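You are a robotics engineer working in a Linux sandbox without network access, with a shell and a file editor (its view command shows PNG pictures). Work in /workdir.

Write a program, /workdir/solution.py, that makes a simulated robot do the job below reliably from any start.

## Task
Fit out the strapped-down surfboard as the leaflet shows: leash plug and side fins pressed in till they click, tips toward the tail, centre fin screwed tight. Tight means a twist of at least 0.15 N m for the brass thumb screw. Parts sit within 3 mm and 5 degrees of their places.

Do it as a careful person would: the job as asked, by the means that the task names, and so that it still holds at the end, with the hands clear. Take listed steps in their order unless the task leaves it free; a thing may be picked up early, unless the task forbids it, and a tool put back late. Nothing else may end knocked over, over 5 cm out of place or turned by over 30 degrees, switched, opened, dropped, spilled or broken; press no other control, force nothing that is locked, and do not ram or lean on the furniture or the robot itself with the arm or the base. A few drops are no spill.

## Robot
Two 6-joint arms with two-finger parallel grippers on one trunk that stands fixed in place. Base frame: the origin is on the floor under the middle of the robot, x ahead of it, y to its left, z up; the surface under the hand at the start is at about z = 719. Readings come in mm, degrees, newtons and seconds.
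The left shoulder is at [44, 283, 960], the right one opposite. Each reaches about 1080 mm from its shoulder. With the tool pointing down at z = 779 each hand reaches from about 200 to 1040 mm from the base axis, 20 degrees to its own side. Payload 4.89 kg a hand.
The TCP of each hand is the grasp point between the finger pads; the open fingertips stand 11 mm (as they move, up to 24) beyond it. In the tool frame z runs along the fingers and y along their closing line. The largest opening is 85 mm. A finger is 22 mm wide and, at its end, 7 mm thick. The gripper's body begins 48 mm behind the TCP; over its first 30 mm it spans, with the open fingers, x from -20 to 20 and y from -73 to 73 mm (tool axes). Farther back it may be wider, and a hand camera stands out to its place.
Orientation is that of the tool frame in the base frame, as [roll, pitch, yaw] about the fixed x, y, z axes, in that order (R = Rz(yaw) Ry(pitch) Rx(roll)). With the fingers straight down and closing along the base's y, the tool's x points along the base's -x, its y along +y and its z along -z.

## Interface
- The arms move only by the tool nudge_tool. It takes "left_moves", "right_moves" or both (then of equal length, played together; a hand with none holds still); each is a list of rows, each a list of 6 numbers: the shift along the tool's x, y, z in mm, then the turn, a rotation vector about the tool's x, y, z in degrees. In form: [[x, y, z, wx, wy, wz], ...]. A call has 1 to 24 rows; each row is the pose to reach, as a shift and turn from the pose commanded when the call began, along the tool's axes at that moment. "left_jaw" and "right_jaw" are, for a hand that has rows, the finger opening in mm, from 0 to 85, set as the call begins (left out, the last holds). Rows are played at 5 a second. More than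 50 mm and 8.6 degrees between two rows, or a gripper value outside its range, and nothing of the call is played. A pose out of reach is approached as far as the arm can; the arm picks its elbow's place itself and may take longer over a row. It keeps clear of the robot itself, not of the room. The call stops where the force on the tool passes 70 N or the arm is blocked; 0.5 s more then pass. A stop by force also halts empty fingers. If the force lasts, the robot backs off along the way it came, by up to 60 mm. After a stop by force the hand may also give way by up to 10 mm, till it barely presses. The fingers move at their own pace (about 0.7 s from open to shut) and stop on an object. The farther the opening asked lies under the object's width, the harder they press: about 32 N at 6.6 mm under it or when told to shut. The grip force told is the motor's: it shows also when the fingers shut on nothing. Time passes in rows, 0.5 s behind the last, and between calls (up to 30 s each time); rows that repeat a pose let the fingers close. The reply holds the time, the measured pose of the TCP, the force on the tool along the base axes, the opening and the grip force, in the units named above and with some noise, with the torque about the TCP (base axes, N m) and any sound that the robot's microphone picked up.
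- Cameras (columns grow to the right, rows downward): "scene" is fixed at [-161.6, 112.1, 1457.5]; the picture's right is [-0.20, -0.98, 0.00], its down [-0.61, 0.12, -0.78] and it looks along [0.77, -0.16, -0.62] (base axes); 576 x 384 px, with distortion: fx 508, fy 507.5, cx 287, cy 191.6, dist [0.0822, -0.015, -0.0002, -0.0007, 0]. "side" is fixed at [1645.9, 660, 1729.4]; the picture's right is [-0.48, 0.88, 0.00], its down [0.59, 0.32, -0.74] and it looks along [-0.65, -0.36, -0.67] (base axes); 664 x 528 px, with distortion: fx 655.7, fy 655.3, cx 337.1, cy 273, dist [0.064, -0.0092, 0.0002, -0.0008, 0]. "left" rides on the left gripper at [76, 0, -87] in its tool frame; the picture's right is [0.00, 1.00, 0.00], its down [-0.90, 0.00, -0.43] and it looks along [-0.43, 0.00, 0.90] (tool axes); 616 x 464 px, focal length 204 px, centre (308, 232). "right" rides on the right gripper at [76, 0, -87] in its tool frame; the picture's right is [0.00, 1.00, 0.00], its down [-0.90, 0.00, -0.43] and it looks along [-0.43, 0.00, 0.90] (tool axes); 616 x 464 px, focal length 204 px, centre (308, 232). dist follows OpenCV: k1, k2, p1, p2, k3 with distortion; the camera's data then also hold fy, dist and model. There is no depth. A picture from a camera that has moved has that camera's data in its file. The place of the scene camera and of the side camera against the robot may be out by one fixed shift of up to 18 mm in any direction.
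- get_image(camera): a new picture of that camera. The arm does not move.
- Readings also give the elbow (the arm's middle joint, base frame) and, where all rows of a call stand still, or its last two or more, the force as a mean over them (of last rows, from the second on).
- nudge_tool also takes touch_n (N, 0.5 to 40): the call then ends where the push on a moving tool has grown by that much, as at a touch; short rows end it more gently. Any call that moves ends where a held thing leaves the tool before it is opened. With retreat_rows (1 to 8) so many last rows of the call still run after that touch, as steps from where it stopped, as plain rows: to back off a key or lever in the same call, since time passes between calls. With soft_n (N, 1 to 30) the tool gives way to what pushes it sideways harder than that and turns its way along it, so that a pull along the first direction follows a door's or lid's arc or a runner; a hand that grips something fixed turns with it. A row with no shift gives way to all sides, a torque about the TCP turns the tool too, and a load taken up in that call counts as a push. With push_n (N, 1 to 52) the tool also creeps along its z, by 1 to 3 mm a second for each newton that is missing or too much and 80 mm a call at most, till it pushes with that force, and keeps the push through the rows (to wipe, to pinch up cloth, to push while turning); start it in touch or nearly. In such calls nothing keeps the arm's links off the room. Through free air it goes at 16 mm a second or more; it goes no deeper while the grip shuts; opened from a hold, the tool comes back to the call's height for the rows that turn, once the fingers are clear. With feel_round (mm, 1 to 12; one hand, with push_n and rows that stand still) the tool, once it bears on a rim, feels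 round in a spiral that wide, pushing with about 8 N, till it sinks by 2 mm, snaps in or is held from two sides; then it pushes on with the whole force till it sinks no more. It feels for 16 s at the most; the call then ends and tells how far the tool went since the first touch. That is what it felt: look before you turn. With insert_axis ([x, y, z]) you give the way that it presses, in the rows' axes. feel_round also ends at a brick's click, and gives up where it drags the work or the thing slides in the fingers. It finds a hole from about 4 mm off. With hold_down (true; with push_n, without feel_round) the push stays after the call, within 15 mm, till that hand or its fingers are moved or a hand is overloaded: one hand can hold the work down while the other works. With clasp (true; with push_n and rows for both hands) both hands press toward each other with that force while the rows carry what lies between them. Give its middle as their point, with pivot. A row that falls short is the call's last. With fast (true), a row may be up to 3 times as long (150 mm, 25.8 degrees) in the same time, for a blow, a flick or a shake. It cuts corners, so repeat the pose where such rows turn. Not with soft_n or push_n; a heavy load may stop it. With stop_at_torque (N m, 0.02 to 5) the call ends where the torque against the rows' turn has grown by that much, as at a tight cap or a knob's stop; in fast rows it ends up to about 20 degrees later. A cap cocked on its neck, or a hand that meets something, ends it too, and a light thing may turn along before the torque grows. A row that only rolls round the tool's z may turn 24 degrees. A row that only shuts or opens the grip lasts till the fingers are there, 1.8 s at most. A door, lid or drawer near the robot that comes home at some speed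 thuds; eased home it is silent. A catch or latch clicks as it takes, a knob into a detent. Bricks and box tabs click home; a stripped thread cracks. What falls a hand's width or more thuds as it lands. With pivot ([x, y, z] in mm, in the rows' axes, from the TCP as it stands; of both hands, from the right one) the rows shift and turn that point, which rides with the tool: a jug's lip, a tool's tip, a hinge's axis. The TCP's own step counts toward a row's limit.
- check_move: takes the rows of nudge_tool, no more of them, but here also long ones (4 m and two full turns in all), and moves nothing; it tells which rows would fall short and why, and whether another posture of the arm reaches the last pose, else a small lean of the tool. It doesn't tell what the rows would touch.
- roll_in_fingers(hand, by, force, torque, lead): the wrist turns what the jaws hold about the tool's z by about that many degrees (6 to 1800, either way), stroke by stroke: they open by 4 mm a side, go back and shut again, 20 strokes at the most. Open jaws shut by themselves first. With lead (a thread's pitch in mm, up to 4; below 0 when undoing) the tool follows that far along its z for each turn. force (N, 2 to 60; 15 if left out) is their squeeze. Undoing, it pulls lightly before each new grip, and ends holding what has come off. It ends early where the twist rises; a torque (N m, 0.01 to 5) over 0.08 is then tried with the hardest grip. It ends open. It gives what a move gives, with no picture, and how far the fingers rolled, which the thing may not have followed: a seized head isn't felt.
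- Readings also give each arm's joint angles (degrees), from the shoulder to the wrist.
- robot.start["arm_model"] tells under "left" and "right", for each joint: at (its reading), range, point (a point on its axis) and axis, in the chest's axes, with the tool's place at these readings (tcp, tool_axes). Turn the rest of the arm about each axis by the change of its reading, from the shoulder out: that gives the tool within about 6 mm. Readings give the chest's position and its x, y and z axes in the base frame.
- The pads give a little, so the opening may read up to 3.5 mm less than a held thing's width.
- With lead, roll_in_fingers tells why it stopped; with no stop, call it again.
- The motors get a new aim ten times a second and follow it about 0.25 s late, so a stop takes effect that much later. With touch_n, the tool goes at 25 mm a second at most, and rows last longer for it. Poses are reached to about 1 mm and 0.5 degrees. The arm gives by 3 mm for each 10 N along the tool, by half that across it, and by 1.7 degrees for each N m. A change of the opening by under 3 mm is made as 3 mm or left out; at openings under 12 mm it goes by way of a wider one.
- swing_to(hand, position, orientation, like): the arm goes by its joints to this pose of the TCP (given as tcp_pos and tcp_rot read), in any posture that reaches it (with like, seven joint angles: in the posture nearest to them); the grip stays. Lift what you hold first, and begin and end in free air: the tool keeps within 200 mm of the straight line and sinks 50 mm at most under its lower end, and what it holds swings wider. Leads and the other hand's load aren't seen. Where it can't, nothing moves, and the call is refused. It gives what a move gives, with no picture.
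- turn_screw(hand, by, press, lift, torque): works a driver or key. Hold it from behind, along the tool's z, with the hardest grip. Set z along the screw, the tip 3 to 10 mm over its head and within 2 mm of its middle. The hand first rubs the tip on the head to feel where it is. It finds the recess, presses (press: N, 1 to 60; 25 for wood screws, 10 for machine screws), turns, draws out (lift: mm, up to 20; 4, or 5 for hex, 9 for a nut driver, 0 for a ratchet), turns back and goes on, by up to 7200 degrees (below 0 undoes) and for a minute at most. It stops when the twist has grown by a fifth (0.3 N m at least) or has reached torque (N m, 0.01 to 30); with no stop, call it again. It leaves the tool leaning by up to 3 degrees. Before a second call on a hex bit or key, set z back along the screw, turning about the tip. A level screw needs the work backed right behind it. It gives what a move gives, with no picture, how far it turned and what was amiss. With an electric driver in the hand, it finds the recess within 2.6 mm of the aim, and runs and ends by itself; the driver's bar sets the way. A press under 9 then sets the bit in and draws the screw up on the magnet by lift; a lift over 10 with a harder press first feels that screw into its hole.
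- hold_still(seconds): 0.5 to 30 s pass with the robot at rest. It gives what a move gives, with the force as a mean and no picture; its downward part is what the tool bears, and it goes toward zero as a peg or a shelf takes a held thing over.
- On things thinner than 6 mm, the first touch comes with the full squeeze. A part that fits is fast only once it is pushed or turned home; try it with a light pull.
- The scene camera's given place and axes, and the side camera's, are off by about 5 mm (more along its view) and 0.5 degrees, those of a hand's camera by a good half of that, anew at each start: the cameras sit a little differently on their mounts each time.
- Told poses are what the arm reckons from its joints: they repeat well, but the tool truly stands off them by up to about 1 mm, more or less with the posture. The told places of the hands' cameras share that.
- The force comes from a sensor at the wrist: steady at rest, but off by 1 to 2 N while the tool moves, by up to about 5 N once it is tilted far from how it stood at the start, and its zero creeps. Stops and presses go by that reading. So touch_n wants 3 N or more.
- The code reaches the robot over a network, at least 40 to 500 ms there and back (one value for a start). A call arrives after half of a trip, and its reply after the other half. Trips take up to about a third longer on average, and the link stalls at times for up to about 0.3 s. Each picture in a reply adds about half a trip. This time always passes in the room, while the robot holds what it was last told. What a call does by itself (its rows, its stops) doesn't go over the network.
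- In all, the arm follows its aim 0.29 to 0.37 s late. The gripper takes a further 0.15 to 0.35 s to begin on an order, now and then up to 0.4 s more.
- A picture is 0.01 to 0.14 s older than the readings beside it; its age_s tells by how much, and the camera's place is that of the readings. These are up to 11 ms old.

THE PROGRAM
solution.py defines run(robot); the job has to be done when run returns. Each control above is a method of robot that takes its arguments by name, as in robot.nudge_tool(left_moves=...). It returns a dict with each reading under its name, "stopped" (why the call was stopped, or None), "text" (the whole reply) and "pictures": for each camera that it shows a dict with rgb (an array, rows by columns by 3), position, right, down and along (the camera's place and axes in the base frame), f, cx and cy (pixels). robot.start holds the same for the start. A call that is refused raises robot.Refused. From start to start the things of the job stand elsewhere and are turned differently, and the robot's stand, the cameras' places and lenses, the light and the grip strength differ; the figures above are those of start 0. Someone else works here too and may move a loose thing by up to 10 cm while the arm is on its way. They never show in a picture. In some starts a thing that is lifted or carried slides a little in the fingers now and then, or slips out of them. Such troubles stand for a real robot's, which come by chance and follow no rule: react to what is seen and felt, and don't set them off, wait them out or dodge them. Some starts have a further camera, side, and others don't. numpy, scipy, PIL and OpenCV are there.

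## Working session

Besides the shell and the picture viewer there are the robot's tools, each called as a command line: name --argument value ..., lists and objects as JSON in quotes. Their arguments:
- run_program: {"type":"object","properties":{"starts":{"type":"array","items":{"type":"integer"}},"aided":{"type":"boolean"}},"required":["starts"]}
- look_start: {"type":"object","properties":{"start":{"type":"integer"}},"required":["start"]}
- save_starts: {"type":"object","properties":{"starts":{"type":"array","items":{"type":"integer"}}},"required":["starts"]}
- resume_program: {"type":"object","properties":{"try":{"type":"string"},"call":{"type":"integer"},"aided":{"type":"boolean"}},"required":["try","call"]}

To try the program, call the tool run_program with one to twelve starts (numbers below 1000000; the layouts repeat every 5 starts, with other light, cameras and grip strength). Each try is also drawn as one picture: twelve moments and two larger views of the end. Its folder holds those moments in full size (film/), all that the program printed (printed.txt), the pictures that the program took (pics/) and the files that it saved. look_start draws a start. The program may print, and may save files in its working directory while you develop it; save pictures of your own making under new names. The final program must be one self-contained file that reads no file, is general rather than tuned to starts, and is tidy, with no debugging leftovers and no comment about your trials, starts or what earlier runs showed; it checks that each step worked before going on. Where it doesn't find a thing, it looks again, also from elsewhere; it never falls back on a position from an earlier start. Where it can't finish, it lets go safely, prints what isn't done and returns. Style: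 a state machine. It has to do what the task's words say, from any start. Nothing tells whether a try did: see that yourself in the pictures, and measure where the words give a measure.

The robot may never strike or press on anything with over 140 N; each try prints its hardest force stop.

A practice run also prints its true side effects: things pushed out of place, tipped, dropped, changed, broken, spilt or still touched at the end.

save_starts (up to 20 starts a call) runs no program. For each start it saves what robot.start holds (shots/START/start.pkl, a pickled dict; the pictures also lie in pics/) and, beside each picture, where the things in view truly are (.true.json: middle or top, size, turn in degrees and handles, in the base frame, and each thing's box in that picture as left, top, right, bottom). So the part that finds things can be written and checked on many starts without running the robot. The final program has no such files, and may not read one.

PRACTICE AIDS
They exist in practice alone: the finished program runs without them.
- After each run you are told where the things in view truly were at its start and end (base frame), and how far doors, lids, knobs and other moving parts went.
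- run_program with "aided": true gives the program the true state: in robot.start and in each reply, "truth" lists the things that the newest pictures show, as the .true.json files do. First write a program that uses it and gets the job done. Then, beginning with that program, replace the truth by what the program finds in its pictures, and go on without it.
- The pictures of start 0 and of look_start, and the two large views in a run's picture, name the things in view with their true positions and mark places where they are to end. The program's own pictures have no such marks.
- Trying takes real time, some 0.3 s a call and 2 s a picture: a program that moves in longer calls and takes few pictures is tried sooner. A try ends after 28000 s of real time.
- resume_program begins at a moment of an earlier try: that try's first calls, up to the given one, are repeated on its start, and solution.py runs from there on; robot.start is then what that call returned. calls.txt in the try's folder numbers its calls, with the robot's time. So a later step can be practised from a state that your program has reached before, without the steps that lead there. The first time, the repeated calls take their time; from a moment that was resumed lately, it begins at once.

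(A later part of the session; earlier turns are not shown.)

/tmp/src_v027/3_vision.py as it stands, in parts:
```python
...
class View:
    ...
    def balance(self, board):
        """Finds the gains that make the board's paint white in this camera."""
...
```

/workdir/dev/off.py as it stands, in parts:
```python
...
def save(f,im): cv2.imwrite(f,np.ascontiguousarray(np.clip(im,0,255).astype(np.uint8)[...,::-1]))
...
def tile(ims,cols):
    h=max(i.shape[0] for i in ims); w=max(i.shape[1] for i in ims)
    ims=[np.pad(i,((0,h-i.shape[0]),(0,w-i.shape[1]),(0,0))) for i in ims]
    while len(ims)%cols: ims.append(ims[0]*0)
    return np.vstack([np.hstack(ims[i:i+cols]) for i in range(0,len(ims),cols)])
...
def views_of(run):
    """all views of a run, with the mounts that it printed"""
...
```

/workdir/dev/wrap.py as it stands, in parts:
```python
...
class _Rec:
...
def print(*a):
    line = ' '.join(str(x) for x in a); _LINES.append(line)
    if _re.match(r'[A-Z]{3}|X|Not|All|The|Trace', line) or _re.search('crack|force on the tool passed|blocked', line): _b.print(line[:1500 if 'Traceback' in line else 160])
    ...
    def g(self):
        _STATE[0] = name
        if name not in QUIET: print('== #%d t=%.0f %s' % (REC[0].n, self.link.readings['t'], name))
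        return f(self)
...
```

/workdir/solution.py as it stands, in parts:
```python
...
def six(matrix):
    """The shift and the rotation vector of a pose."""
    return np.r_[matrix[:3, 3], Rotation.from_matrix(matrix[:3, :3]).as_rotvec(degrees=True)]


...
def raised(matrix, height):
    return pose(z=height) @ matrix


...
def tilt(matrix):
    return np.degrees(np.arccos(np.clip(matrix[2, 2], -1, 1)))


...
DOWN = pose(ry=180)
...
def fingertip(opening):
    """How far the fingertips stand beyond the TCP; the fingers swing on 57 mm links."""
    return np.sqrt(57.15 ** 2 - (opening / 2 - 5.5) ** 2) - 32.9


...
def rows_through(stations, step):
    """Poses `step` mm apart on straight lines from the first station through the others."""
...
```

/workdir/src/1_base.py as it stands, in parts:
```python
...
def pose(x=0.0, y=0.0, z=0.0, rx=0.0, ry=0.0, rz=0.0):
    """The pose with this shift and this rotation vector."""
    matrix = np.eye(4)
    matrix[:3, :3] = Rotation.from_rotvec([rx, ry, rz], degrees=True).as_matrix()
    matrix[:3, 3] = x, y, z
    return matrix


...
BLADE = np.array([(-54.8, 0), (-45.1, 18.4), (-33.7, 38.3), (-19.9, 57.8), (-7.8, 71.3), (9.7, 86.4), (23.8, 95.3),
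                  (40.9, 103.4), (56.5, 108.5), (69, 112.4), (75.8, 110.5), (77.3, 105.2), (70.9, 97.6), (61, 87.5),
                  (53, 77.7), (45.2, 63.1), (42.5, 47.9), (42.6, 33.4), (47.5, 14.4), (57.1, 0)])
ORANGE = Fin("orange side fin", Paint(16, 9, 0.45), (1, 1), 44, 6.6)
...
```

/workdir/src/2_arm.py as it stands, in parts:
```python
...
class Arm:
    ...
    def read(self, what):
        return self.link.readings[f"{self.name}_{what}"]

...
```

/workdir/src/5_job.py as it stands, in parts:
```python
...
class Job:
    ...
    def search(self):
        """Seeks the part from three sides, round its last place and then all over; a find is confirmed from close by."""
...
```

```bash
cd /workdir && cat > dev/brief.sh <<'E'
#!/bin/bash
# brief.sh run [from-pattern] [to-pattern]
sed -n "/${2:-choose}/,/${3:-^All}/p" /workdir/runs/$1/dbg.txt | grep -v -E "^   press|fin pose|    fit|board near|spots|== .*(recover|choose|carry|grasp|drag|set_down|press|inspect)" | sed -E 's/  +/ /g; s/nudge_tool ..stopped in//; s/the force on the tool changed.*/touch/; s/; the commanded.*//; s/([0-9]{2,})\.[0-9]+/\1/g; s/ side fin| centre fin//; s/\[ /[/g; s/([0-9])\. /\1 /g' | cut -c1-150
E
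dev/brief.sh 029_start0 "INJECT far front" "SKIP"; dev/brief.sh 029_start0 "INJECT far rear" "SKIP"; dev/brief.sh 029_start1 "INJECT far front" "CHOOSE"
```

```text
INJECT far front fin [-48 45 148.]
CARRY: the orange is not in the fingers
== #208 t=724 search
 found orange 0.0 0 [-89 -131 39.] E[660 258 845] y97 t113 f778 T[760 58 722] y-45 t91 f717
 found orange 0.0 0 [-290 135 100.] E[995 246 913] y-128 t0.1 f850 T[760 58 722] y-45 t91 f717
 found orange 0.31 55 [-360 -239 -5.] E[752 537 806] y-38 t82 f775 T[760 58 722] y-45 t91 f717
 found orange 0.43 120 [6 69 -87.] E[759 54 722] y-43 t90 f722 T[760 58 722] y-45 t91 f717
 found orange 0.42 100 [58 69 -47.] E[725 20 764] y80 t90 f733 T[760 58 722] y-45 t91 f717
 found orange 0.0 0 [364 -122 -26.] E[386 -104 786] y-128 t0.0 f723 T[510 -203 787] y-129 t0 f723
 found orange 0.53 157 [6 68 -94.] E[759 54 716 ] y-44 t91 f699 T[760 58 722] y-45 t91 f717
Found orange 0.54 107 [6 67 -87.] E[758 56 722] y-44 t90 f722 T[760 58 722] y-45 t91 f717
 found orange 0.0 0 [-291 135 45.] E[996 247 858] y-128 t0.0 f795 T[760 58 722] y-45 t91 f717
The orange is nowhere to be seen.
== #309 t=1014 give_up
SKIP far front fin
INJECT far rear fin [136 -46 38.]
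CARRY: the yellow is not in the fingers
== #478 t=1496 search
 found yellow 0.0 0 [-202 -6 -24.] E[831 266 787] y-112 t30 f722 T[520 -5 733] y-66 t78 f718
 found yellow 0.99 244 [204 -81 -77.] E[519 -5.1 733] y-66 t75 f718 T[520 -5 733] y-66 t78 f718
Found yellow 0.72 175 [204 -81 -77.] E[520 -4.8 733] y-65 t78 f721 T[520 -5 733] y-66 t78 f718
far rear fin left cost 753 slot None grip [16 8.28 56 -52 -23 -74] False to [-150 -110 1.2 0 0 180 ] False
== #517 t=1612 locate
 located [-0.46 -0.23 1.2 0 0.19 0.04] 0.9 74
 shut 50 32 [-1.13 0.07 3.75] [1.02 0.03 -1.18 -0.31 0.09 -0.08]
 #528  row 3 (left hand): touch
CARRY: the left arm stopped: stopped in row 3 (left hand): touch
== #529 t=1661 show
 shown [-0.82 -1.27 -1.77 -1.54 -0.26 -0.5 ] 0.82 133 3 E[723 299 905] y50 t1.3 f852 T[725 297 905] y50 t0 f852
 #541  row 4 (left hand): touch
CARRY: the left arm stopped: stopped in row 4 (left hand): touch
== #542 t=1714 show
 shown [0.03 -0.12 -0.32 0.38 -0.14 -0.02] 0.85 137 3 E[724 298 906] y51 t0.2 f853 T[726 298 906] y51 t1 f852
 #555  row 3 (left hand): touch
CARRY: the left arm stopped: stopped in row 3 (left hand): touch
== #556 t=1767 show
 shown [0.66 -0.39 -0.24 -0.62 -0.21 0.05] 0.82 132 3 E[723 299 907] y51 t0.7 f854 T[725 298 906] y51 t1 f853
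 #569  row 4 (left hand): touch
CARRY: the left arm stopped: stopped in row 4 (left hand): touch
== #569 t=1821 give_up
SKIP far rear fin
INJECT far front fin [151 52 89.]
 #215 nudge_tool ['heard: thud']
CARRY: the orange is not in the fingers
== #219 t=744 search
 found orange 0.0 1 [-142 -145 40.] E[675 393 842] y113 t109 f774 T[685 -104 718] y166 t91 f714
 found orange 0.97 267 [273 125 -87.] E[685 -104 718] y165 t90 f718 T[685 -104 718] y166 t91 f714
Found orange 0.87 254 [273 124 -87.] E[684 -103 718] y165 t90 f718 T[685 -104 718] y166 t91 f714
far front fin left cost 1646 slot None grip [2.39 -27 41 5.25 119 -120] False to [145 -186 -87 -20 116 -116 ] False
== #259 t=865 locate
 located [0.42 0 -0.28 0 -0.03 0 ] 0.92 77
 dragged 6 [12 -10 -1.23] 29
== #267 t=910 search
 found orange 0.97 287 [261 108 -87.] E[677 -84 718] y164 t90 f718 T[678 -84 718] y165 t91 f714
Found orange 0.92 271 [260 108 -87.] E[677 -84 718] y165 t90 f718 T[678 -84 718] y165 t91 f714
CHOOSE: no hand can bring the orange to its place
```

```bash
cd /workdir && cat > dev/calls.py <<'E'
exec(open('/workdir/dev/off.py').read())
V,B,log=views_of(sys.argv[1]); h=sys.argv[2]; I=inv(B[h])
for i in range(int(sys.argv[3]),int(sys.argv[4])+1):
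    n,kw,r,st=log[i]
    if isinstance(r,dict) and h+'_moves' in kw:
        T=I@pose(*r[h+'_tcp_pos'],*Rotation.from_euler('xyz',r[h+'_tcp_rot'],degrees=True).as_rotvec(degrees=True))
        print(i,st,len(kw[h+'_moves']),r[h+'_grip_width'],T[:3,3].round(1),T[:3,2],'F',(np.array(r[h+'_wrist_force'])@B[h][:3,:3]).round(1),'M',(np.array(r[h+'_wrist_torque'])@B[h][:3,:3]),(r.get('stopped') or '')[:20])
if len(sys.argv)>5: save('/tmp/a.png',tile([V[max(k for k in V if k<=int(a))].rgb for a in sys.argv[5:]],3))
E
python3 dev/calls.py 029_start0 left 524 541 533 535 540; cp /tmp/a.png /tmp/a1.png;  python3 dev/calls.py 029_start1 left 260 267 258 264 280; python3 -c "
import cv2,numpy as np; cv2.imwrite('/tmp/a.png',np.vstack([cv2.imread('/tmp/a1.png'),cv2.imread('/tmp/a.png')]))"
```

```text
524 grasp 7 50.5 [224.9 -80.1 -63.2] [-0.49  0.02 -0.87] F [ 0.1 -1.3  4.6] M [ 0.06 -0.13  0.01] 
525 grasp 8 50.5 [225.  -80.1 -38.7] [-0.48  0.02 -0.88] F [-0.2 -0.1 -0.8] M [-0.   -0.01  0.01] 
526 carry 24 50.5 [-146.9 -116.6  140.7] [ 0.19  0.74 -0.64] F [ 1.5 -1.  -0.7] M [0.11 0.18 0.24] 
527 carry 4 50.5 [-165.8 -118.4  112. ] [ 0.22  0.77 -0.61] F [ 1.  -1.  -0.4] M [0.06 0.13 0.21] 
528 carry 7 50.5 [-165.7 -118.7  107.5] [ 0.22  0.77 -0.61] F [ 2.1 -1.1  0.8] M [-0.02  0.2   0.23] stopped in row 3 (le
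530 show 4 50.5 [-166.8 -119.2  116.9] [ 0.22  0.77 -0.61] F [ 1.  -0.7 -0.4] M [0.04 0.15 0.18] 
540 carry 5 50.5 [-167.1 -117.5  114.8] [ 0.21  0.76 -0.62] F [ 0.5 -0.8 -0.1] M [0.   0.11 0.16] 
541 carry 7 50.5 [-167.3 -117.4  108.6] [ 0.21  0.76 -0.62] F [ 2.3 -1.3  0. ] M [0.09 0.19 0.23] stopped in row 4 (le
262 locate 24 28.3 [161.6  -8.3 294.1] [-0.03  0.06 -1.  ] F [-0.2 -0.2  0.4] M [ 0.   -0.04  0.  ] 
263 locate 17 28.3 [270.3 125.  -10.6] [-0.04  0.08 -1.  ] F [-0.   0.6  0.4] M [-0.1  -0.01  0.01] 
265 drag 12 28.3 [267.7 129.7 -56. ] [-0.04  0.08 -1.  ] F [ 0.8 -0.1  1.1] M [-0.01  0.1   0.03] 
266 drag 16 29.3 [247.3  66.7 -62.3] [-0.01  0.09 -1.  ] F [ 3.6 16.8 -0.7] M [0.06 0.07 0.3 ] 
267 drag 13 28.3 [246.4  62.  -13.1] [-0.01  0.09 -1.  ] F [ 0.1  0.3 -0.3] M [-0.05  0.03  0.  ] 
```

View /tmp/a.png

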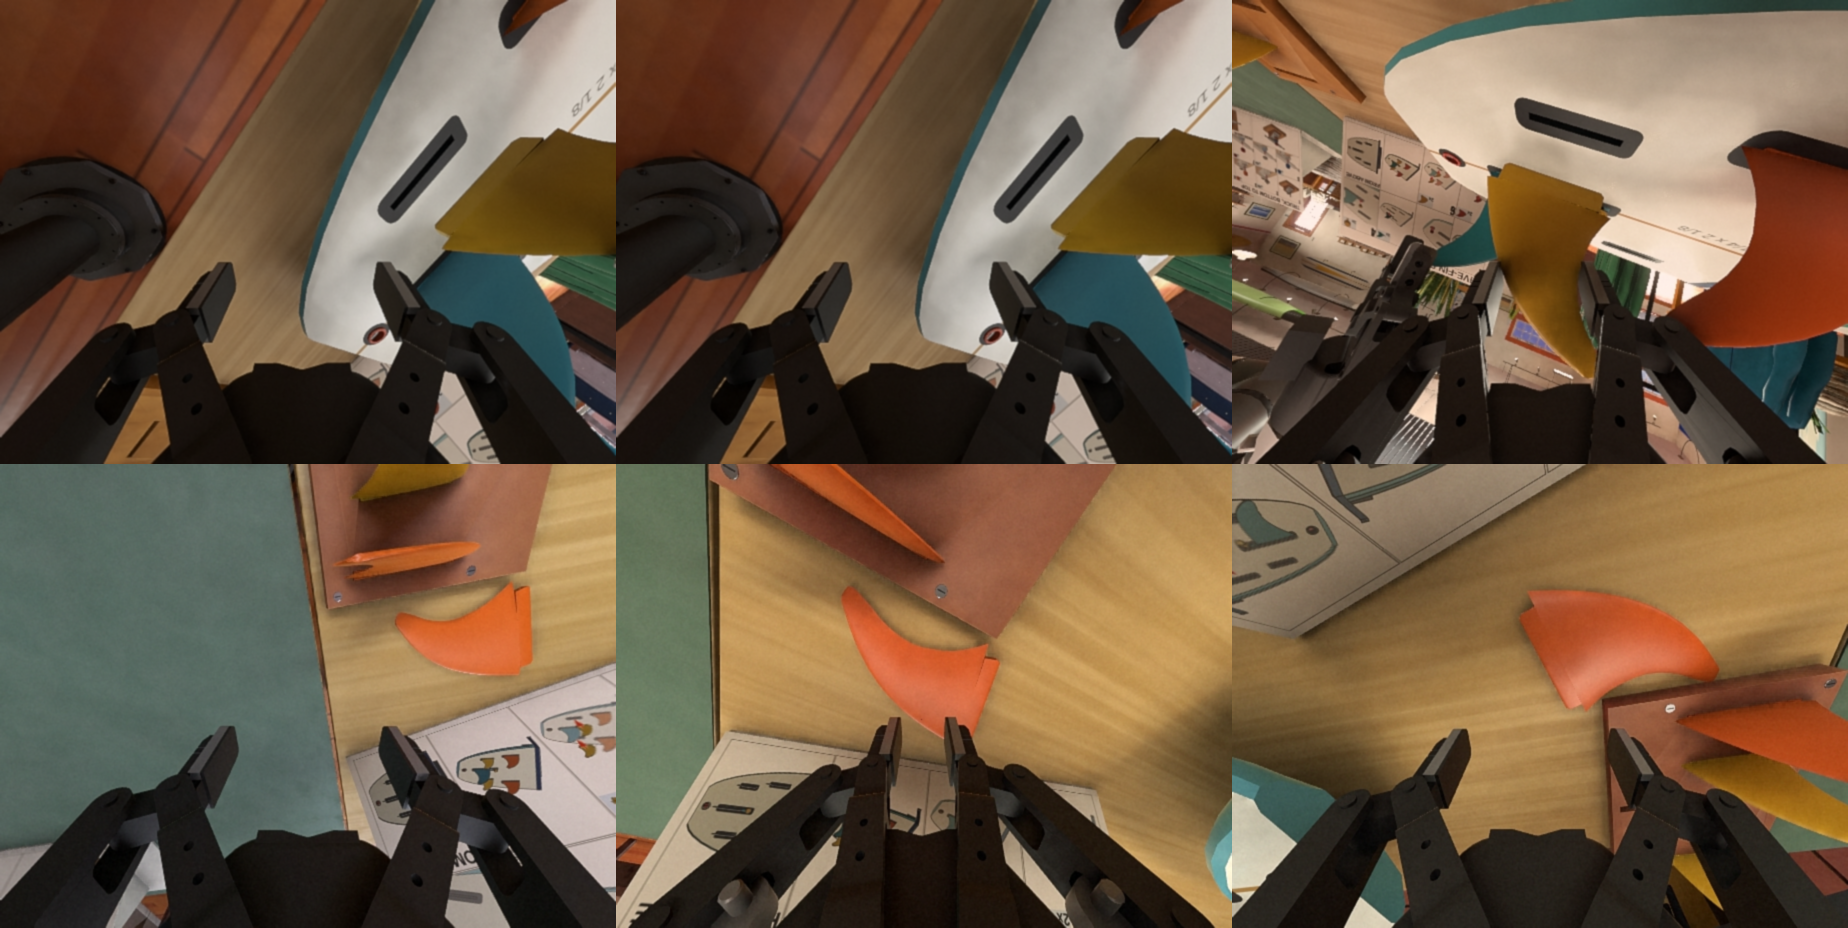

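```bash
cd /workdir && dev/brief.sh 029_start3 "INJECT far rear" "CHOOSE" | grep -v -E "^ found|== "; dev/brief.sh 029_start4 "INJECT far front" "GIVE_UP:" | grep -v -E "^ found|== |aim"
```

```text
INJECT far rear fin [273 -121 39.]
CARRY: the yellow is not in the fingers
Found yellow 0.78 191 [227 -52 -77.] E[711 -405 734] y-90 t96 f721 T[711 -404 736] y-89 t96 f709
far rear fin right cost 1256 slot None grip [-0 -14 -16 65 -65 71] False to [279 -125 -68 -58 -83 83] False
 located [0.17 0 0.49 0.01 -0.04 -0 ] 0.87 67
 shut 70 40 [0.38 0.32 2.16] [0.34 0.21 -1.17 -0.15 -0.16 0.15]
 #648  row 7 (right hand): the held thing left the tool
GRASP: the part slipped out of the right hand
Found yellow 0.7 173 [222 -49 -78.] E[715 -401 734] y-84 t99 f720 T[715 -400 734] y-83 t98 f707
far rear fin right cost 1259 slot None grip [-0 -14 -16 65 -65 71] False to [279 -125 -68 -58 -83 83] False
 located [0.16 0.19 -0.69 0.14 -0.34 -0.06] 0.87 69
 shut 70 41 [0.57 1.02 2.38] [-0.04 -0.79 -1.54 -0.07 0.06 0.14]
 expect E[631 -399 762] y6.0 t90 f762 70 T[630 -400 762] y7 t88 f753
 #680  row 3 (right hand): touch
Found yellow 0.61 151 [244 -132 -69.] E[630 -400 742] y6.3 t90 f742 T[630 -400 743] y7 t91 f738
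Found yellow 0.65 160 [244 -131 -69.] E[630 -400 742] y6.7 t90 f742 T[630 -400 743] y7 t91 f738
far rear fin right cost 750 slot None grip [16 -8.28 56 52 -23 74] False to [-150 -110 1.2 0 0 -0 ] False
 located [-0.14 0 0.61 -0 0.36 -0 ] 0.91 75
 shut 50 40 [1.04 1.2 1.8 ] [0.79 0.1 -1.24 0.11 -0.1 -0.02]
 #729  row 4 (right hand): the held thing left the tool
CARRY: the part slipped out of the right hand
Found yellow 0.79 195 [245 -128 -69.] E[632 -401 742] y22 t90 f742 T[633 -401 743] y22 t91 f738
far rear fin right cost 753 slot None grip [16 -8.28 56 52 -23 74] False to [-150 -110 1.2 0 0 -0 ] False
 located [0.04 -0 0.51 -0 0.35 -0 ] 0.95 78
 shut 49 40 [-0.79 3.78 4.33] [0.23 -0.15 -2.88 -0.16 -0.1 -0.04]
 #759  row 13 (right hand): the held thing left the tool
CARRY: the part slipped out of the right hand
Found yellow 0.89 220 [91 -114 -87.] E[683 -255 723] y20 t90 f723 T[683 -256 725] y22 t91 f720
far rear fin right cost 1076 slot None grip [-0 -14 -16 65 65 -71] False to [-132 -126 3.3 -36 105 -105] False
 located [-0.6 0 -0.72 0 -0.35 0 ] 0.95 78
 shut 70 40 [-0.75 -0.18 2.92] [0.07 -0.47 -0.98 0.11 0 0.17]
 expect E[684 -44 834] y114 t89 f834 70 T[685 -44 834] y114 t91 f830
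Found yellow 0.84 207 [-116 -160 3.] E[684 -44 814] y114 t90 f814 T[686 -44 815] y115 t91 f810
far rear fin right cost 572 slot None grip [17 -5.4 59 8.05 39 -92] False to [-150 110 1.2 0 0 -0 ] True
 shut 50 40 [-0.42 0.13 -0.05] [-0.04 -0.36 0.25 0.06 -0 0.21]
 #819  row 5 (right hand): the held thing left the tool
CARRY: the part slipped out of the right hand
SKIP far rear fin
near rear fin right cost 267 slot 53 grip [19 0 70 0 35 0 ] True to [-150 -110 1.2 0 0 -0 ] True
 located [-0.34 0.6 0.46 0 0 -0.07] 1.0 36
 shut 4.8 37 [0.16 0.45 -0.05] [0 0.31 0.49 0.08 -0.2 -0.26]
INJECT near rear fin [-130 -110 179.]
CARRY: the yellow is not in the fingers
Found yellow 0.92 157 [-150 -62 3.] E[790 -38 814] y-125 t90 f814 T[790 -37 815] y-125 t91 f810
CHOOSE: no hand can bring the yellow to its place
INJECT far front fin [347 -104 48.]
CARRY: the orange is not in the fingers
Found orange 0.82 198 [376 -49 -69.] E[461 -107 739] y-164 t90 f739 T[463 -107 739] y-164 t91 f734
far front fin left cost 1194 slot None grip [-0 -20 -16 65 -65 71] False to [377 -91 -68 -77 54 -54] False
 located [0.42 0 0.69 0 0.79 -0 ] 0.81 60
 dragged 5 [0.74 1.78 6.74] 70
Found orange 0.93 272 [420 -81 -69.] E[410 -128 739] y170 t90 f739 T[411 -128 739] y171 t91 f734
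far front fin left cost 522 slot None grip [19 -6.12 66 52 -23 74] False to [-300 135 1.2 0 0 0 ] True
 located [0.03 0 0.79 0 0.2 -0 ] 0.91 90
 shut 61 42 [0.41 -0.8 2.28] [0.86 0.21 -1.5 0.01 -0.1 -0.01]
 in hand [0.3 1.54 -1.67 0.52 -0.68 -0.02] 0.88
 expect E[963 372 890 ] y-121 t0.8 f826 61 T[964 373 889] y-121 t2 f824
 #290  row 8 (left hand): touch
 #291  row 1 (left hand): the held thing left the tool
ENTER: the part slipped out of the left hand
Found orange 0.88 261 [-290 192 3.] E[1012 341 811] y-121 t90 f811 T[1013 342 811] y-121 t91 f806
far front fin left cost 1352 slot None grip [-0 -22 -7.19 94 94 -49] False to [-386 -160 3.3 -25 113 -113] False
 located [0.01 0 -0.72 -0 0.02 -0 ] 0.95 94
 dragged 13 [0.59 -0.73 -0.71] 70
Found orange 0.86 255 [-290 189 3.] E[1010 342 811] y-121 t90 f811 T[1011 344 811] y-121 t91 f806
far front fin left cost 1360 slot None grip [-0 -22 -7.19 94 -94 49] False to [-386 -160 3.3 -25 113 -113] False
 located [0.42 0 1.16 0 1.37 -0 ] 0.79 72
 dragged 12 [1.44 -2.58 6.55] 70
Found orange 0.87 253 [-325 30 3.] E[887 454 811] y176 t90 f811 T[888 455 811] y177 t91 f806
far front fin left cost 1122 slot None grip [-0 -20 -16 65 65 -71] False to [-136 -115 3.3 -36 105 -105] False
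 located [-0.11 0 -0.39 -0 -0.13 0 ] 0.94 93
 dragged 20 [1.46 1.32 6.37] 70
Found orange 0.71 210 [-116 -155 3.] E[620 375 811] y97 t90 f811 T[621 374 811] y98 t91 f806
far front fin left cost 562 slot None grip [19 -6.12 66 52 -23 74] False to [-300 135 1.2 0 0 0 ] True
 located [0.42 0 0.37 0 -0.02 0 ] 0.92 91
 shut 61 43 [-2.91 -0.51 3.82] [-0.01 0.93 -1.8 -0.17 0.2 0.08]
 in hand [-0.13 1.51 -2.43 0.47 -0.76 0.19] 0.86
 expect E[963 372 889] y-120 t0.9 f824 61 T[965 372 888] y-121 t2 f823
 deep (array([-0.14, -0.06]), np.float64(10)) [-0.86 -0.3 2.45]
 sits orange [-0.54 -0.01 1.08 -0.06 0.41 0 ] 0.82 49 paint 0.86 left [-15 -144 162] T[962 373 859] y-121 t0 f795
far front fin left cost 247 slot None grip [11 0 73 0 10 0 ] True to [-300 135 1.2 0 0 0 ] True
 shut 4.9 40 [0.2 0.23 -0.08] [-0.02 -0 -0.28 0.04 -0.11 0.01]
 expect E[961 372 891] y-120 t0.0 f827 4.9 T[962 373 891] y-121 t0 f827
 deep (array([0.05, 0.14]), np.float64(11)) [0.12 -0.06 0.36]
 #425 nudge_tool ['heard: snap']
 sits orange [0.09 -0.11 0.91 0.03 0.31 -0 ] 0.9 54 paint 0.86 left [-15 -144 163 ] T[962 373 858] y-121 t0 f794
near front fin left cost 211 slot 106 grip [11 0 69 0 -0 0 ] True to [-300 -135 1.2 0 0 0 ] True
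 located [0.56 -0.02 0.64 0 0 -0.3 ] 0.97 96
 shut 5.3 41 [-0.01 -0.01 0.52] [-0.32 0.05 0.3 0.2 0.1 0.11]
INJECT near front fin [140 -60 97.]
 #438 nudge_tool ['heard: thud']
CARRY: the orange is not in the fingers
Found orange 0.76 217 [194 16 -78.] E[610 15 731 ] y-170 t79 f718 T[611 16 732] y-170 t80 f717
near front fin left cost 1203 slot None grip [18 -7.51 64 65 -39 65] False to [-386 -160 3.3 -25 113 -113] False
 located [-0.33 0.06 0.28 0 0.06 -0.01] 0.8 79
 shut 62 43 [0 0.01 0.76] [-0.06 -0.05 -0.18 -0.25 0.16 0.16]
 in hand [1 0.09 -0.94 0.19 -0.32 0.19] 0.92
 expect E[711 625 831] y85 t89 f831 62 T[711 624 832] y86 t91 f826
Found orange 0.66 197 [-376 -205 3.] E[711 624 811] y85 t90 f811 T[711 623 811] y86 t91 f806
near front fin left cost 514 slot None grip [19 -6.12 66 52 -23 74] False to [-300 -135 1.2 0 0 0 ] True
 located [-0.09 0 0.47 0 -0.02 0 ] 0.92 91
 shut 61 42 [-0.34 0.73 1.79] [0.63 -0.08 -1.14 -0.07 0.2 0.08]
 #522  row 4 (left hand): the held thing left the tool
GRASP: the part slipped out of the left hand
 #523 hold_still ['heard: thud, thud, thud']
The orange is nowhere to be seen.
SKIP near front fin
far rear fin left cost 210 slot -106 grip [9.12 0 56 0 -0 0 ] True to [-150 110 1.2 0 0 0 ] True
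 located [0.61 0.27 -0.26 0 0 -0.33] 0.75 73
 shut 5.3 41 [-0.29 0.29 0.19] [-0.03 -0.71 0.12 -0.1 0 -0.22]
INJECT far rear fin [244 -21 33.]
CARRY: the yellow is not in the fingers
Found yellow 0.69 170 [74 60 -87.] E[713 101 720] y5.2 t90 f720 T[713 101 721] y6 t91 f716
far rear fin right cost 1224 slot None grip [-0 -14 -16 65 -65 71] False to [280 -123 -68 -58 -83 83 ] False
 located [1.18 0 1.51 -0 0.87 -0 ] 0.88 72
 shut 70 43 [-0.43 -0.24 0.64] [-0.26 -0.41 -0.61 -0.01 0 0.06]
 expect E[463 52 759] y-10 t90 f759 70 T[461 51 759] y-9 t91 f754
Found yellow 0.8 197 [245 -131 -69.] E[461 51 739] y-9.2 t90 f739 T[461 51 739] y-9 t91 f734
far rear fin left cost 723 slot None grip [16 -8.28 56 52 -23 74] False to [-150 -110 1.2 0 0 0 ] False
 located [-0.03 0 0.6 0 0.16 -0 ] 0.94 77
 shut 49 42 [0.24 1.06 4.01] [0.54 -0.23 -1.84 -0.06 0.1 0.07]
 #724  row 4 (left hand): the held thing left the tool
GRASP: the part slipped out of the left hand
Found yellow 0.77 187 [249 -136 -69.] E[454 51 739] y20 t90 f739 T[454 51 739] y21 t91 f734
far rear fin left cost 1071 slot None grip [-0 -14 -16 65 65 -71] False to [246 -151 -68 -37 -104 104] False
 located [-0.32 0 0.22 0 0.14 -0 ] 0.95 78
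 shut 70 43 [-0.09 -0.04 0.42] [-0.01 0.54 -0.49 -0.01 0.1 -0.14]
 expect E[437 97 758] y20 t90 f758 70 T[437 97 758] y21 t91 f753
Found yellow 0.86 210 [218 -174 -75.] E[438 97 732] y19 t98 f719 T[438 97 733] y20 t98 f715
far rear fin left cost 739 slot None grip [15 -10 53 65 -39 65] False to [-150 -110 1.2 0 0 0 ] False
 located [0.16 -0.02 -0 -0 -0.03 -0 ] 0.9 74
 shut 50 42 [4.3 1.31 7.67] [1.42 -2.43 -3.66 0.88 -0.02 0.4 ]
 in hand [-1.21 2.5 -2.93 -0.64 -0.37 0.28] 0.76
 expect E[678 371 878] y-120 t0.8 f825 50 T[679 371 877] y-118 t1 f824
 #795  row 5 (left hand): touch
 #798  row 5 (left hand): touch
 #801  row 5 (left hand): touch
 #804  row 7 (left hand): touch
 #807  row 4 (left hand): touch
 #810  row 6 (left hand): touch
 #813  row 6 (left hand): touch
 #816  row 5 (left hand): touch
 #819  row 7 (left hand): touch
 #822  row 5 (left hand): touch
 #825  row 6 (left hand): touch
 #828  row 5 (left hand): touch
 #831  row 5 (left hand): touch
 #834  row 5 (left hand): touch
 #837  row 6 (left hand): touch
 #840  row 6 (left hand): touch
 #843  row 6 (left hand): touch
 #846  row 5 (left hand): touch
 #849  row 6 (left hand): touch
 #852  row 5 (left hand): touch
 #855  row 6 (left hand): touch
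 #858  row 5 (left hand): touch
 #861  row 6 (left hand): touch
 #864  row 5 (left hand): touch
 #867  row 5 (left hand): touch
 #870  row 5 (left hand): touch
 #873  row 6 (left hand): touch
ENTER: the yellow does not go in
 shown [0.32 0.63 -1.37 3.02 -0.24 4.03] 0.78 77 3 E[678 371 904] y-117 t3.1 f851 T[679 372 904] y-118 t1 f850
CARRY: the left arm fell short by 94 mm
 shown [0.66 0.54 0.5 -1.86 0.22 -1.98] 0.8 140 3 E[443 -79 834] y-122 t2.0 f781 T[444 -78 833] y-121 t3 f779
CARRY: the left arm fell short by 91 mm
SKIP far rear fin
GIVE_UP: the left arm fell short by 33 mm
```

```bash
cd /workdir && cat > /tmp/s.py <<'E'
import glob,re
for f in sorted(glob.glob('runs/0[12]*/dbg.txt')):
    L=open(f).read().split('\n'); out=[]; g=None
    for l in L:
        m=re.search(r'cost \d+ slot \S+ grip \[(.*?)\]',l)
        if m: g=[round(float(x)) for x in m[1].split()]
        m=re.match(r'  shut ([\d.]+) ([\d.]+) \[(.*?)\] \[(.*?)\]',l)
        if m:
            w=float(m[1]); kind='f' if w<9.5 else 'r' if w<30 else 't' if abs(w-70)<1.5 and g[0]==0 else 'E'
            out.append(kind if kind!='E' else ' E%d/%d/z%.0f'%(w,g[3],float(m[4].split()[2]))); force=m[2]
        if l.startswith('INJECT'): out.append('i')
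        if re.match('[A-Z]+: the part slipped',l): out.append('!'+l[0]+' ')
    if any('E' in o or '!' in o for o in out): print(f[5:16].strip('/'),force,''.join(out))
E
python3 /tmp/s.py; python3 dev/calls.py 029_start4 left 520 523;  python3 dev/calls.py 029_start4 left 722 725; python3 dev/calls.py 029_start3 right 726 730;  python3 dev/calls.py 029_start3 right 816 820; python3 dev/calls.py 028_start41 left 152 155
```

```text
520 grasp 12 85.1 [-375.  -230.6    9.4] [-0.06  0.64 -0.77] F [ 1.8 -3.7  1.9] M [0.24 0.13 0.15] 
521 grasp 7 61.6 [-375.3 -230.5   10.7] [-0.07  0.64 -0.76] F [ 1.5 -4.4  4.7] M [0.26 0.09 0.16] 
522 grasp 8 0.0 [-375.3 -230.3   22.9] [-0.06  0.64 -0.76] F [ 2.6 -3.5  1.7] M [0.21 0.21 0.22] stopped in row 4 (le
722 grasp 11 71.8 [ 222.7 -129.6  -60.8] [ 0.64  0.02 -0.77] F [ 2.1 -2.3  1.4] M [0.17 0.32 0.23] 
723 grasp 7 49.0 [ 222.  -128.9  -58.9] [ 0.64  0.02 -0.76] F [ 1.  -2.4  6.6] M [0.09 0.22 0.19] 
724 grasp 8 0.0 [ 222.5 -129.2  -45.6] [ 0.64  0.02 -0.77] F [ 1.9 -1.6  1.7] M [0.13 0.29 0.17] stopped in row 4 (le
726 grasp 11 72.4 [ 221.5 -128.2  -59.9] [ 0.64  0.   -0.77] F [-0.4 -0.2  1.1] M [0.04 0.16 0.08] 
727 grasp 7 50.0 [ 221.7 -128.6  -59.1] [ 0.64  0.01 -0.77] F [-1.6  0.   3.7] M [0.08 0.08 0.12] 
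728 grasp 8 49.6 [ 221.6 -128.7  -34.4] [ 0.64  0.   -0.77] F [ 0.  -0.2  1.1] M [0.04 0.27 0.07] 
729 carry 24 0.0 [ 178.2 -127.   -10.9] [ 0.56  0.1  -0.82] F [0.2 0.5 1.3] M [-0.05  0.23  0.03] stopped in row 4 (ri
816 grasp 11 72.0 [-109.2 -184.     8.6] [-0.27  0.82 -0.5 ] F [-0.6  0.3  1.8] M [-0.22 -0.02  0.08] 
817 grasp 7 50.0 [-109.2 -184.     8.6] [-0.27  0.82 -0.5 ] F [-0.6 -0.   1.7] M [-0.18 -0.02  0.07] 
818 grasp 8 50.0 [-109.7 -183.7   34.2] [-0.27  0.82 -0.5 ] F [-0.8  0.4  1.2] M [-0.21 -0.03  0.04] 
819 carry 24 2.8 [-112.6 -144.5   55.1] [-0.28  0.79 -0.55] F [-0.4  0.7  1.8] M [-0.24 -0.02  0.12] stopped in row 5 (ri
820 give_up 7 72.0 [-112.3 -144.5   55.1] [-0.29  0.79 -0.55] F [-0.6  0.6  1.4] M [-0.19 -0.02  0.08] 
152 grasp 8 5.0 [366.2  38.8  24.3] [ 0. -0. -1.] F [-0.6  0.1 -1.6] M [-0.02 -0.1  -0.01] 
153 carry 24 5.0 [-155.   -60.1  116.5] [-0.  0. -1.] F [-0.4  0.3 -0.6] M [-0.04 -0.05 -0.01] 
154 carry 14 0.0 [-288.9  -66.8  116.6] [ 0.  0. -1.] F [ 0.   0.4 -0.7] M [-0.05 -0.03  0.  ] stopped in row 6 (leTraceback (most recent call last):
  File "/tmp/s.py", line 10, in <module>
    out.append(kind if kind!='E' else ' E%d/%d/z%.0f'%(w,g[3],float(m[4].split()[2]))); force=m[2]
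                                                         ~^^^
TypeError: 'NoneType' object is not subscriptable
```

```bash
cd /workdir && sed -i 's/g=None/g=[1,1,1,1]/' /tmp/s.py && python3 /tmp/s.py
```

```text
011_start12 37.6 rfrf E64/1/z-1fff
011_start3 40.0 rfrf E65/1/z-2
011_start7 32.6 rfrf E66/1/z-1
012_start16 35.8 r!C frffff
012_start17 33.6 rfrf E65/1/z-0fff
012_start18 32.6 rfrf E65/1/z-1fff
012_start19 28.8 r!C frf!C fff
013_start20 28.1 rfrf!C f!C f!C 
013_start21 42.3 rfrff!S ff
013_start22 40.4 rfrf E64/1/z-1fff
013_start23 39.1 rfr!C f E66/1/z-1ff!C f
013_start27 27.9 rfrf E66/1/z-0fff
013_start28 30.3 r!C frf E66/1/z-2fff
013_start31 37.4 rfrff!C ff
014_start16 38.9 rfr!C rrrrrrrrrrrrrrr
014_start28 29.6 rfrf E62/52/z-1ffff
015_start16 35.8 rfrf!C 
015_start20 28.9 rfrffff!C f
015_start28 30.2 rfrf E63/52/z-1fff
015_start31 37.1 r!C rfrffff!C 
016_start0 21.8 fifffiffi E57/-38/z-1ffiffif!G !G !G 
016_start2 36.3 fi!G !G  E61/45/z-1!G !G fi!G !G !G !G fi!G !G ffi!G frfiff E44/-45/z-1!G 
020_start7 22.4 fffff!C !C 
023_start2 34.3 fiffi E63/52/z-2fi E61/52/z-1ffitt E49/45/z-0ffitt E50/52/z-1!E f
023_start4 41.4 fiffi E61/52/z-2ffifit!G fif
024_start2 37.4 rirfiff E66/-8/z0frir
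024_start3 40.9 rirrfif E67/25/z-0frirr
025_start0 31.9 rirfif E68/52/z0ffffffffffffrir
025_start3 40.5 rir!C fifrirr
025_start7 32.5 r!G rirfif E67/52/z-0frir
027_start3 40.4 r!G rirrrirf!C f E68/52/z-6riririr!C rrirr!C 
027_start5 41.4 rifririrrir!G rrir
027_start7 32.7 ririrfrir!C ri
028_start32 33.1 rfrf E63/52/z-1fff
028_start33 28.2 r!C rfr!C rf E62/52/z0fff
028_start34 30.7 r!C 
028_start37 33.0 rfrf E63/52/z-1fff
028_start38 36.5 rfrf E63/52/z-1fff
028_start40 26.6 rfrffff!C t E50/52/z-1f
028_start41 38.6 rfrff!C 
028_start42 28.6 rrfr!C r!C rrf!C 
029_start0 32.1 rfi E67/-38/z-0frfifi E57/-52/z-7ffi E50/-52/z-1
029_start1 33.8 rfiffrfifi!D  E62/-65/z-0ffit E50/8/z-0ffif
029_start2 34.6 rfifrf E62/52/z-1i E62/52/z-1 E62/52/z-1fi E61/52/z-1ffit E50/8/z0ffi E50/52/z-1f
029_start3 37.2 rfif E67/52/z-1!G  E67/52/z-0frf E64/52/z0i E62/52/z-1 E63/52/z-1fi E62/52/z-3ffit!G t E50/52/z-1!C  E49/52/z-3!C t E50/8/z0!C fi
029_start4 42.6 rfifrfi E61/52/z-2!E  E61/52/z-2ffi E62/65/z-0 E61/52/z-1!G fit E49/52/z-2!G t E50/65/z-4
```

```bash
cd /workdir && sed -n 519,524p runs/029_start4/calls.txt | cut -c1-150; cat > dev/x_edge.py <<'E'
import numpy as np
from scipy.spatial.transform import Rotation as R
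def run(robot):
    r=robot.start; h='left' if r['left_tcp_pos'][2]<r['right_tcp_pos'][2] else 'right'
    M=R.from_euler('xyz',r[h+'_tcp_rot'],degrees=True).as_matrix()
    def go(rows,**k):
        r=robot.nudge_tool(**{h+'_moves':[list(map(float,x)) for x in rows]},**{h+'_'+a:b for a,b in k.items()}); print(r[h+'_grip_width'],r[h+'_gripper_force'],(r['stopped'] or '')[:18],end=' | '); return r
    def w(v,n): return [np.r_[M.T@np.array(v)*(i+1)/n,0,0,0] for i in range(n)]
    if SHIFT: go([np.array(SHIFT)*(i+1)/5 for i in range(5)])
    for j in JAW:
        r=go([[0]*6]*7,jaw=j if j>=0 else r[h+'_grip_width']+j)
    go(w((0,0,26),6)+w((0,0,26),1)*2)
    for i in range(3): go(w((0,0,60),2)+w((0,0,60),1)*2); go(w((0,0,-60),2)+w((0,0,-60),1)*20)
E
(cat dev/x_edge.py; echo "SHIFT=None; JAW=[0]") > solution.py
```

```text
519 1896.2 s get_image
520 1900.0 s nudge_tool
521 1903.1 s nudge_tool
522 1905.1 s nudge_tool
523 1908.1 s hold_still
524 1911.7 s nudge_tool
```

resume_program --try "029_start4" --call 520 --aided true

```text
start 4: the program ran to its end; ended at 1927 s after 8 calls; force stops 0; side effects: fin large1 on the floor; picture: runs/030_start4/film.png
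truly, at the start (base frame, mm): teal centre fin middle [462.0, -69.0, 797.0], turned -121.0 degrees; orange side fin middle [406.0, -59.0, 786.0], turned -121.0 degrees; orange side fin middle [543.0, -140.0, 786.0], turned -121.0 degrees; yellow side fin middle [362.0, -30.0, 775.0], turned -121.0 degrees; yellow side fin middle [498.0, -111.0, 775.0], turned -121.0 degrees; brass thumb screw middle [419.0, 59.0, 739.0], turned -121.0 degrees; red leash plug middle [456.0, 25.0, 745.0], turned -123.0 degrees; leaflet middle [903.0, -42.0, 851.0], turned -106.0 degrees
truly, at the end (base frame, mm): teal centre fin middle [760.0, 298.0, 868.0], turned -121.0 degrees; orange side fin middle [962.0, 373.0, 858.0], turned -121.0 degrees; orange side fin middle [592.0, 659.0, 1.0], turned 4.0 degrees; yellow side fin middle [362.0, -30.0, 775.0], turned -121.0 degrees; yellow side fin middle [498.0, -111.0, 775.0], turned -121.0 degrees; brass thumb screw middle [801.0, 367.0, 811.0], turned -91.0 degrees; red leash plug middle [698.0, 194.0, 802.0], turned -121.0 degrees; truck hanger middle [249.0, -749.0, 798.0], turned -121.0 degrees; leaflet middle [574.0, -884.0, 851.0], turned -121.0 degrees
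61.9 42.9  | 20.9 2.2 stopped in row 4 ( | 0.0 35.1  | 0.0 35.4  | 0.0 35.6  | 0.0 35.6  | 0.0 35.2  | 0.0 35.4  |
```

```bash
cd /workdir && (cat dev/x_edge.py; echo "SHIFT=None; JAW=[60]") > solution.py
```

```text
(no output)
```

resume_program --try "029_start4" --call 520

```text
start 4: the program ran to its end; ended at 1927 s after 8 calls; force stops 0; side effects: none; picture: runs/031_start4/film.png
truly, at the start (base frame, mm): teal centre fin middle [462.0, -69.0, 797.0], turned -121.0 degrees; orange side fin middle [406.0, -59.0, 786.0], turned -121.0 degrees; orange side fin middle [543.0, -140.0, 786.0], turned -121.0 degrees; yellow side fin middle [362.0, -30.0, 775.0], turned -121.0 degrees; yellow side fin middle [498.0, -111.0, 775.0], turned -121.0 degrees; brass thumb screw middle [419.0, 59.0, 739.0], turned -121.0 degrees; red leash plug middle [456.0, 25.0, 745.0], turned -123.0 degrees; leaflet middle [903.0, -42.0, 851.0], turned -106.0 degrees
truly, at the end (base frame, mm): teal centre fin middle [760.0, 298.0, 868.0], turned -121.0 degrees; orange side fin middle [962.0, 373.0, 858.0], turned -121.0 degrees; orange side fin middle [717.0, 620.0, 811.0], turned 92.0 degrees; yellow side fin middle [362.0, -30.0, 775.0], turned -121.0 degrees; yellow side fin middle [498.0, -111.0, 775.0], turned -121.0 degrees; brass thumb screw middle [801.0, 367.0, 811.0], turned -91.0 degrees; red leash plug middle [698.0, 194.0, 802.0], turned -121.0 degrees; truck hanger middle [249.0, -749.0, 798.0], turned -121.0 degrees; leaflet middle [574.0, -884.0, 851.0], turned -121.0 degrees
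61.9 20.4  | 60.4 0.1 stopped in row 5 ( | 60.4 0.0  | 60.4 0.0  | 60.4 0.1  | 60.4 0.0  | 60.4 0.0  | 60.4 0.1  |
```

```bash
cd /workdir && cat > /tmp/a.py <<'E'
exec(open('dev/off.py').read())
from scipy.interpolate import splprep,splev
def curve(P):
    t,_=splprep(P.T,s=0.6); u=np.linspace(0,1,600); return np.array(splev(u,t)).T,np.degrees(np.arctan2(*splev(u,t,der=1)[::-1]))
L,aL=curve(BLADE[:10]); T,aT=curve(BLADE[11:][::-1])
for j in range(150,600,36):
    d=L-T[j]; bis=(aL+aT[j])/2; e=np.degrees(np.arctan2(d[:,1],d[:,0]))%360-90-bis; i=np.argmin(abs(e))
    m=(L[i]+T[j])/2; s=np.array([np.cos(np.radians(bis[i])),np.sin(np.radians(bis[i]))])
    print(T[j].round(),L[i].round(),'mid',m.round(1),'ry %.0f half %.1f width %.1f lever %.0f'%(90-bis[i],(aT[j]-aL[i])/2,norm(d[i]),(m-ORANGE.balance[::2])@s))
E
python3 /tmp/a.py
```

```text
[44. 27.] [-32.  41.] mid [ 5.7 33.6] ry 10 half 23.0 width 77.2 lever 7
[42. 34.] [-24.  52.] mid [ 9.  42.8] ry 15 half 21.8 width 69.2 lever 17
[42. 41.] [-16.  62.] mid [13.  51.7] ry 20 half 20.8 width 61.7 lever 26
[42. 48.] [-7. 72.] mid [17.6 60.1] ry 25 half 19.9 width 54.6 lever 36
[43. 56.] [ 2. 80.] mid [22.7 67.9] ry 31 half 18.9 width 48.1 lever 44
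[45. 62.] [12. 88.] mid [28.6 75.1] ry 37 half 17.8 width 41.9 lever 52
[48. 69.] [21. 94.] mid [34.7 81.4] ry 43 half 16.5 width 36.5 lever 60
[52. 75.] [30. 99.] mid [41.  86.9] ry 48 half 15.5 width 31.7 lever 66
[56. 81.] [ 39. 103.] mid [47.2 91.9] ry 52 half 15.0 width 27.4 lever 73
[60. 87.] [ 47. 106.] mid [53.6 96.3] ry 55 half 14.8 width 23.3 lever 79
[65. 92.] [ 55. 108.] mid [ 60.1 100.3] ry 58 half 15.2 width 19.2 lever 85
[70. 97.] [ 63. 111.] mid [ 66.4 104. ] ry 60 half 15.9 width 15.2 lever 91
[ 75. 103.] [ 69. 112.] mid [ 72.2 107.4] ry 61 half 17.0 width 11.2 lever 97
```

```bash
cd /workdir && cat > dev/x_edge.py <<'E'
def run(robot):
    r=robot.start; h='left' if r['left_tcp_pos'][2]<r['right_tcp_pos'][2] else 'right'
    aim=[pose(*r[h+'_tcp_pos'],*Rotation.from_euler('xyz',r[h+'_tcp_rot'],degrees=True).as_rotvec(degrees=True))]
    fin=FIN
    old=fin.chord@pose(rx=SIDE*50)@DOWN@pose(z=10-fingertip(fin.chord_width),rz=TURN); P=aim[0]@inv(old); print(round(tilt(P)),six(old@DOWN).round())
    def go(*st,step=20,rest=2,**k):
        rows=rows_through([aim[0],*st],step); rows+=[(rows or aim)[-1]]*rest
        r=robot.nudge_tool(**{h+'_moves':[six(inv(aim[0])@x).tolist() for x in rows]},**{h+'_'+a:b for a,b in k.items()}); aim[0]=rows[-1]
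        if r['stopped']: print('STOP',r['stopped'][-90:-50]); raise SystemExit
        return r
    def truth():
        t=[t for t in robot.get_image(camera=h)['truth'] if fin.name in t['name']]; t=min(t,key=lambda t:norm(t['centre']-aim[0][:3,3])); return np.round(t['centre']),t['yaw'],t['tilt']
    s=fin.height/ORANGE.height
    try:
      for lean,bite in TESTS:
        T=P@pose(42.9*s,0,90.2*s,ry=43)@pose(rx=SIDE*lean)@DOWN@pose(z=bite-fingertip(36*s),rz=TURN)
        go(raised(aim[0],30),raised(T,30),jaw=60); go(T,step=8); r=go(jaw=0,rest=7); print(lean,r[h+'_grip_width'],r[h+'_gripper_force'],truth())
        go(raised(T,26),step=5); print('  ',truth())
        for i in range(2): go(raised(T,90),step=30); r=go(raised(T,26),step=30,rest=20)
        robot.hold_still(seconds=30)
        print('  ',r[h+'_grip_width'],truth())
        go(T,step=5); go(jaw=60,rest=7)
    except SystemExit: pass
E
(cat src/[12]*.py dev/x_edge.py; echo "FIN=ORANGE; SIDE=1; TURN=-90; TESTS=[(90,6),(50,13),(40,17),(120,4)]") > solution.py; python3 -c "
exec(open('solution.py').read()); print(six(ORANGE.chord@pose(rx=50)@DOWN@pose(z=10-fingertip(63),rz=-90)@DOWN))"
```

```text
[ 19.75728567  -6.12318177  66.82810269  52.10796888 -23.51305579
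  74.41789189]
```

resume_program --try "029_start4" --call 520 --aided true

```text
start 4: the program ran to its end; ended at 1973 s after 17 calls; force stops 0; side effects: fin large1 is still touched; picture: runs/032_start4/film.png
truly, at the start (base frame, mm): teal centre fin middle [462.0, -69.0, 797.0], turned -121.0 degrees; orange side fin middle [406.0, -59.0, 786.0], turned -121.0 degrees; orange side fin middle [543.0, -140.0, 786.0], turned -121.0 degrees; yellow side fin middle [362.0, -30.0, 775.0], turned -121.0 degrees; yellow side fin middle [498.0, -111.0, 775.0], turned -121.0 degrees; brass thumb screw middle [419.0, 59.0, 739.0], turned -121.0 degrees; red leash plug middle [456.0, 25.0, 745.0], turned -123.0 degrees; leaflet middle [903.0, -42.0, 851.0], turned -106.0 degrees
truly, at the end (base frame, mm): teal centre fin middle [760.0, 298.0, 868.0], turned -121.0 degrees; orange side fin middle [962.0, 373.0, 858.0], turned -121.0 degrees; orange side fin middle [698.0, 625.0, 807.0], turned 103.0 degrees; yellow side fin middle [362.0, -30.0, 775.0], turned -121.0 degrees; yellow side fin middle [498.0, -111.0, 775.0], turned -121.0 degrees; brass thumb screw middle [801.0, 367.0, 811.0], turned -91.0 degrees; red leash plug middle [698.0, 194.0, 802.0], turned -121.0 degrees; truck hanger middle [249.0, -749.0, 798.0], turned -121.0 degrees; leaflet middle [574.0, -884.0, 851.0], turned -121.0 degrees
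90 [ 20.  -6.  67.  52. -24.  74.]
90 38.8 43.0 (array([711., 622., 811.]), 88.0, 91)
   (array([711., 622., 836.]), 88.0, 91)
   38.8 (array([711., 622., 835.]), 88.0, 90)
STOP ow 1 (left hand): the held thing left th
```

```bash
cd /workdir && ls runs/032_start4/film runs/032_start4/pics | tr '\n' ' '; python3 -c "
import cv2,glob,numpy as np
F=sorted(glob.glob('runs/032_start4/pics/*left.png'))[-3:]
cv2.imwrite('/tmp/a.png',np.hstack([cv2.resize(cv2.imread(f)[100:400,160:460],None,fx=2,fy=2) for f in F]))"
```

```text
runs/032_start4/film: 00_1896s.png 01_1896s.png 02_1896s.png 03_1896s.png 04_1896s.png 05_1896s.png 06_1973s.png 07_1973s.png 08_1973s.png 09_1973s.png 10_1973s.png 11_1973s.png  runs/032_start4/pics: 587_left.json 587_left.png 589_left.json 589_left.png 595_left.json 595_left.png 
```

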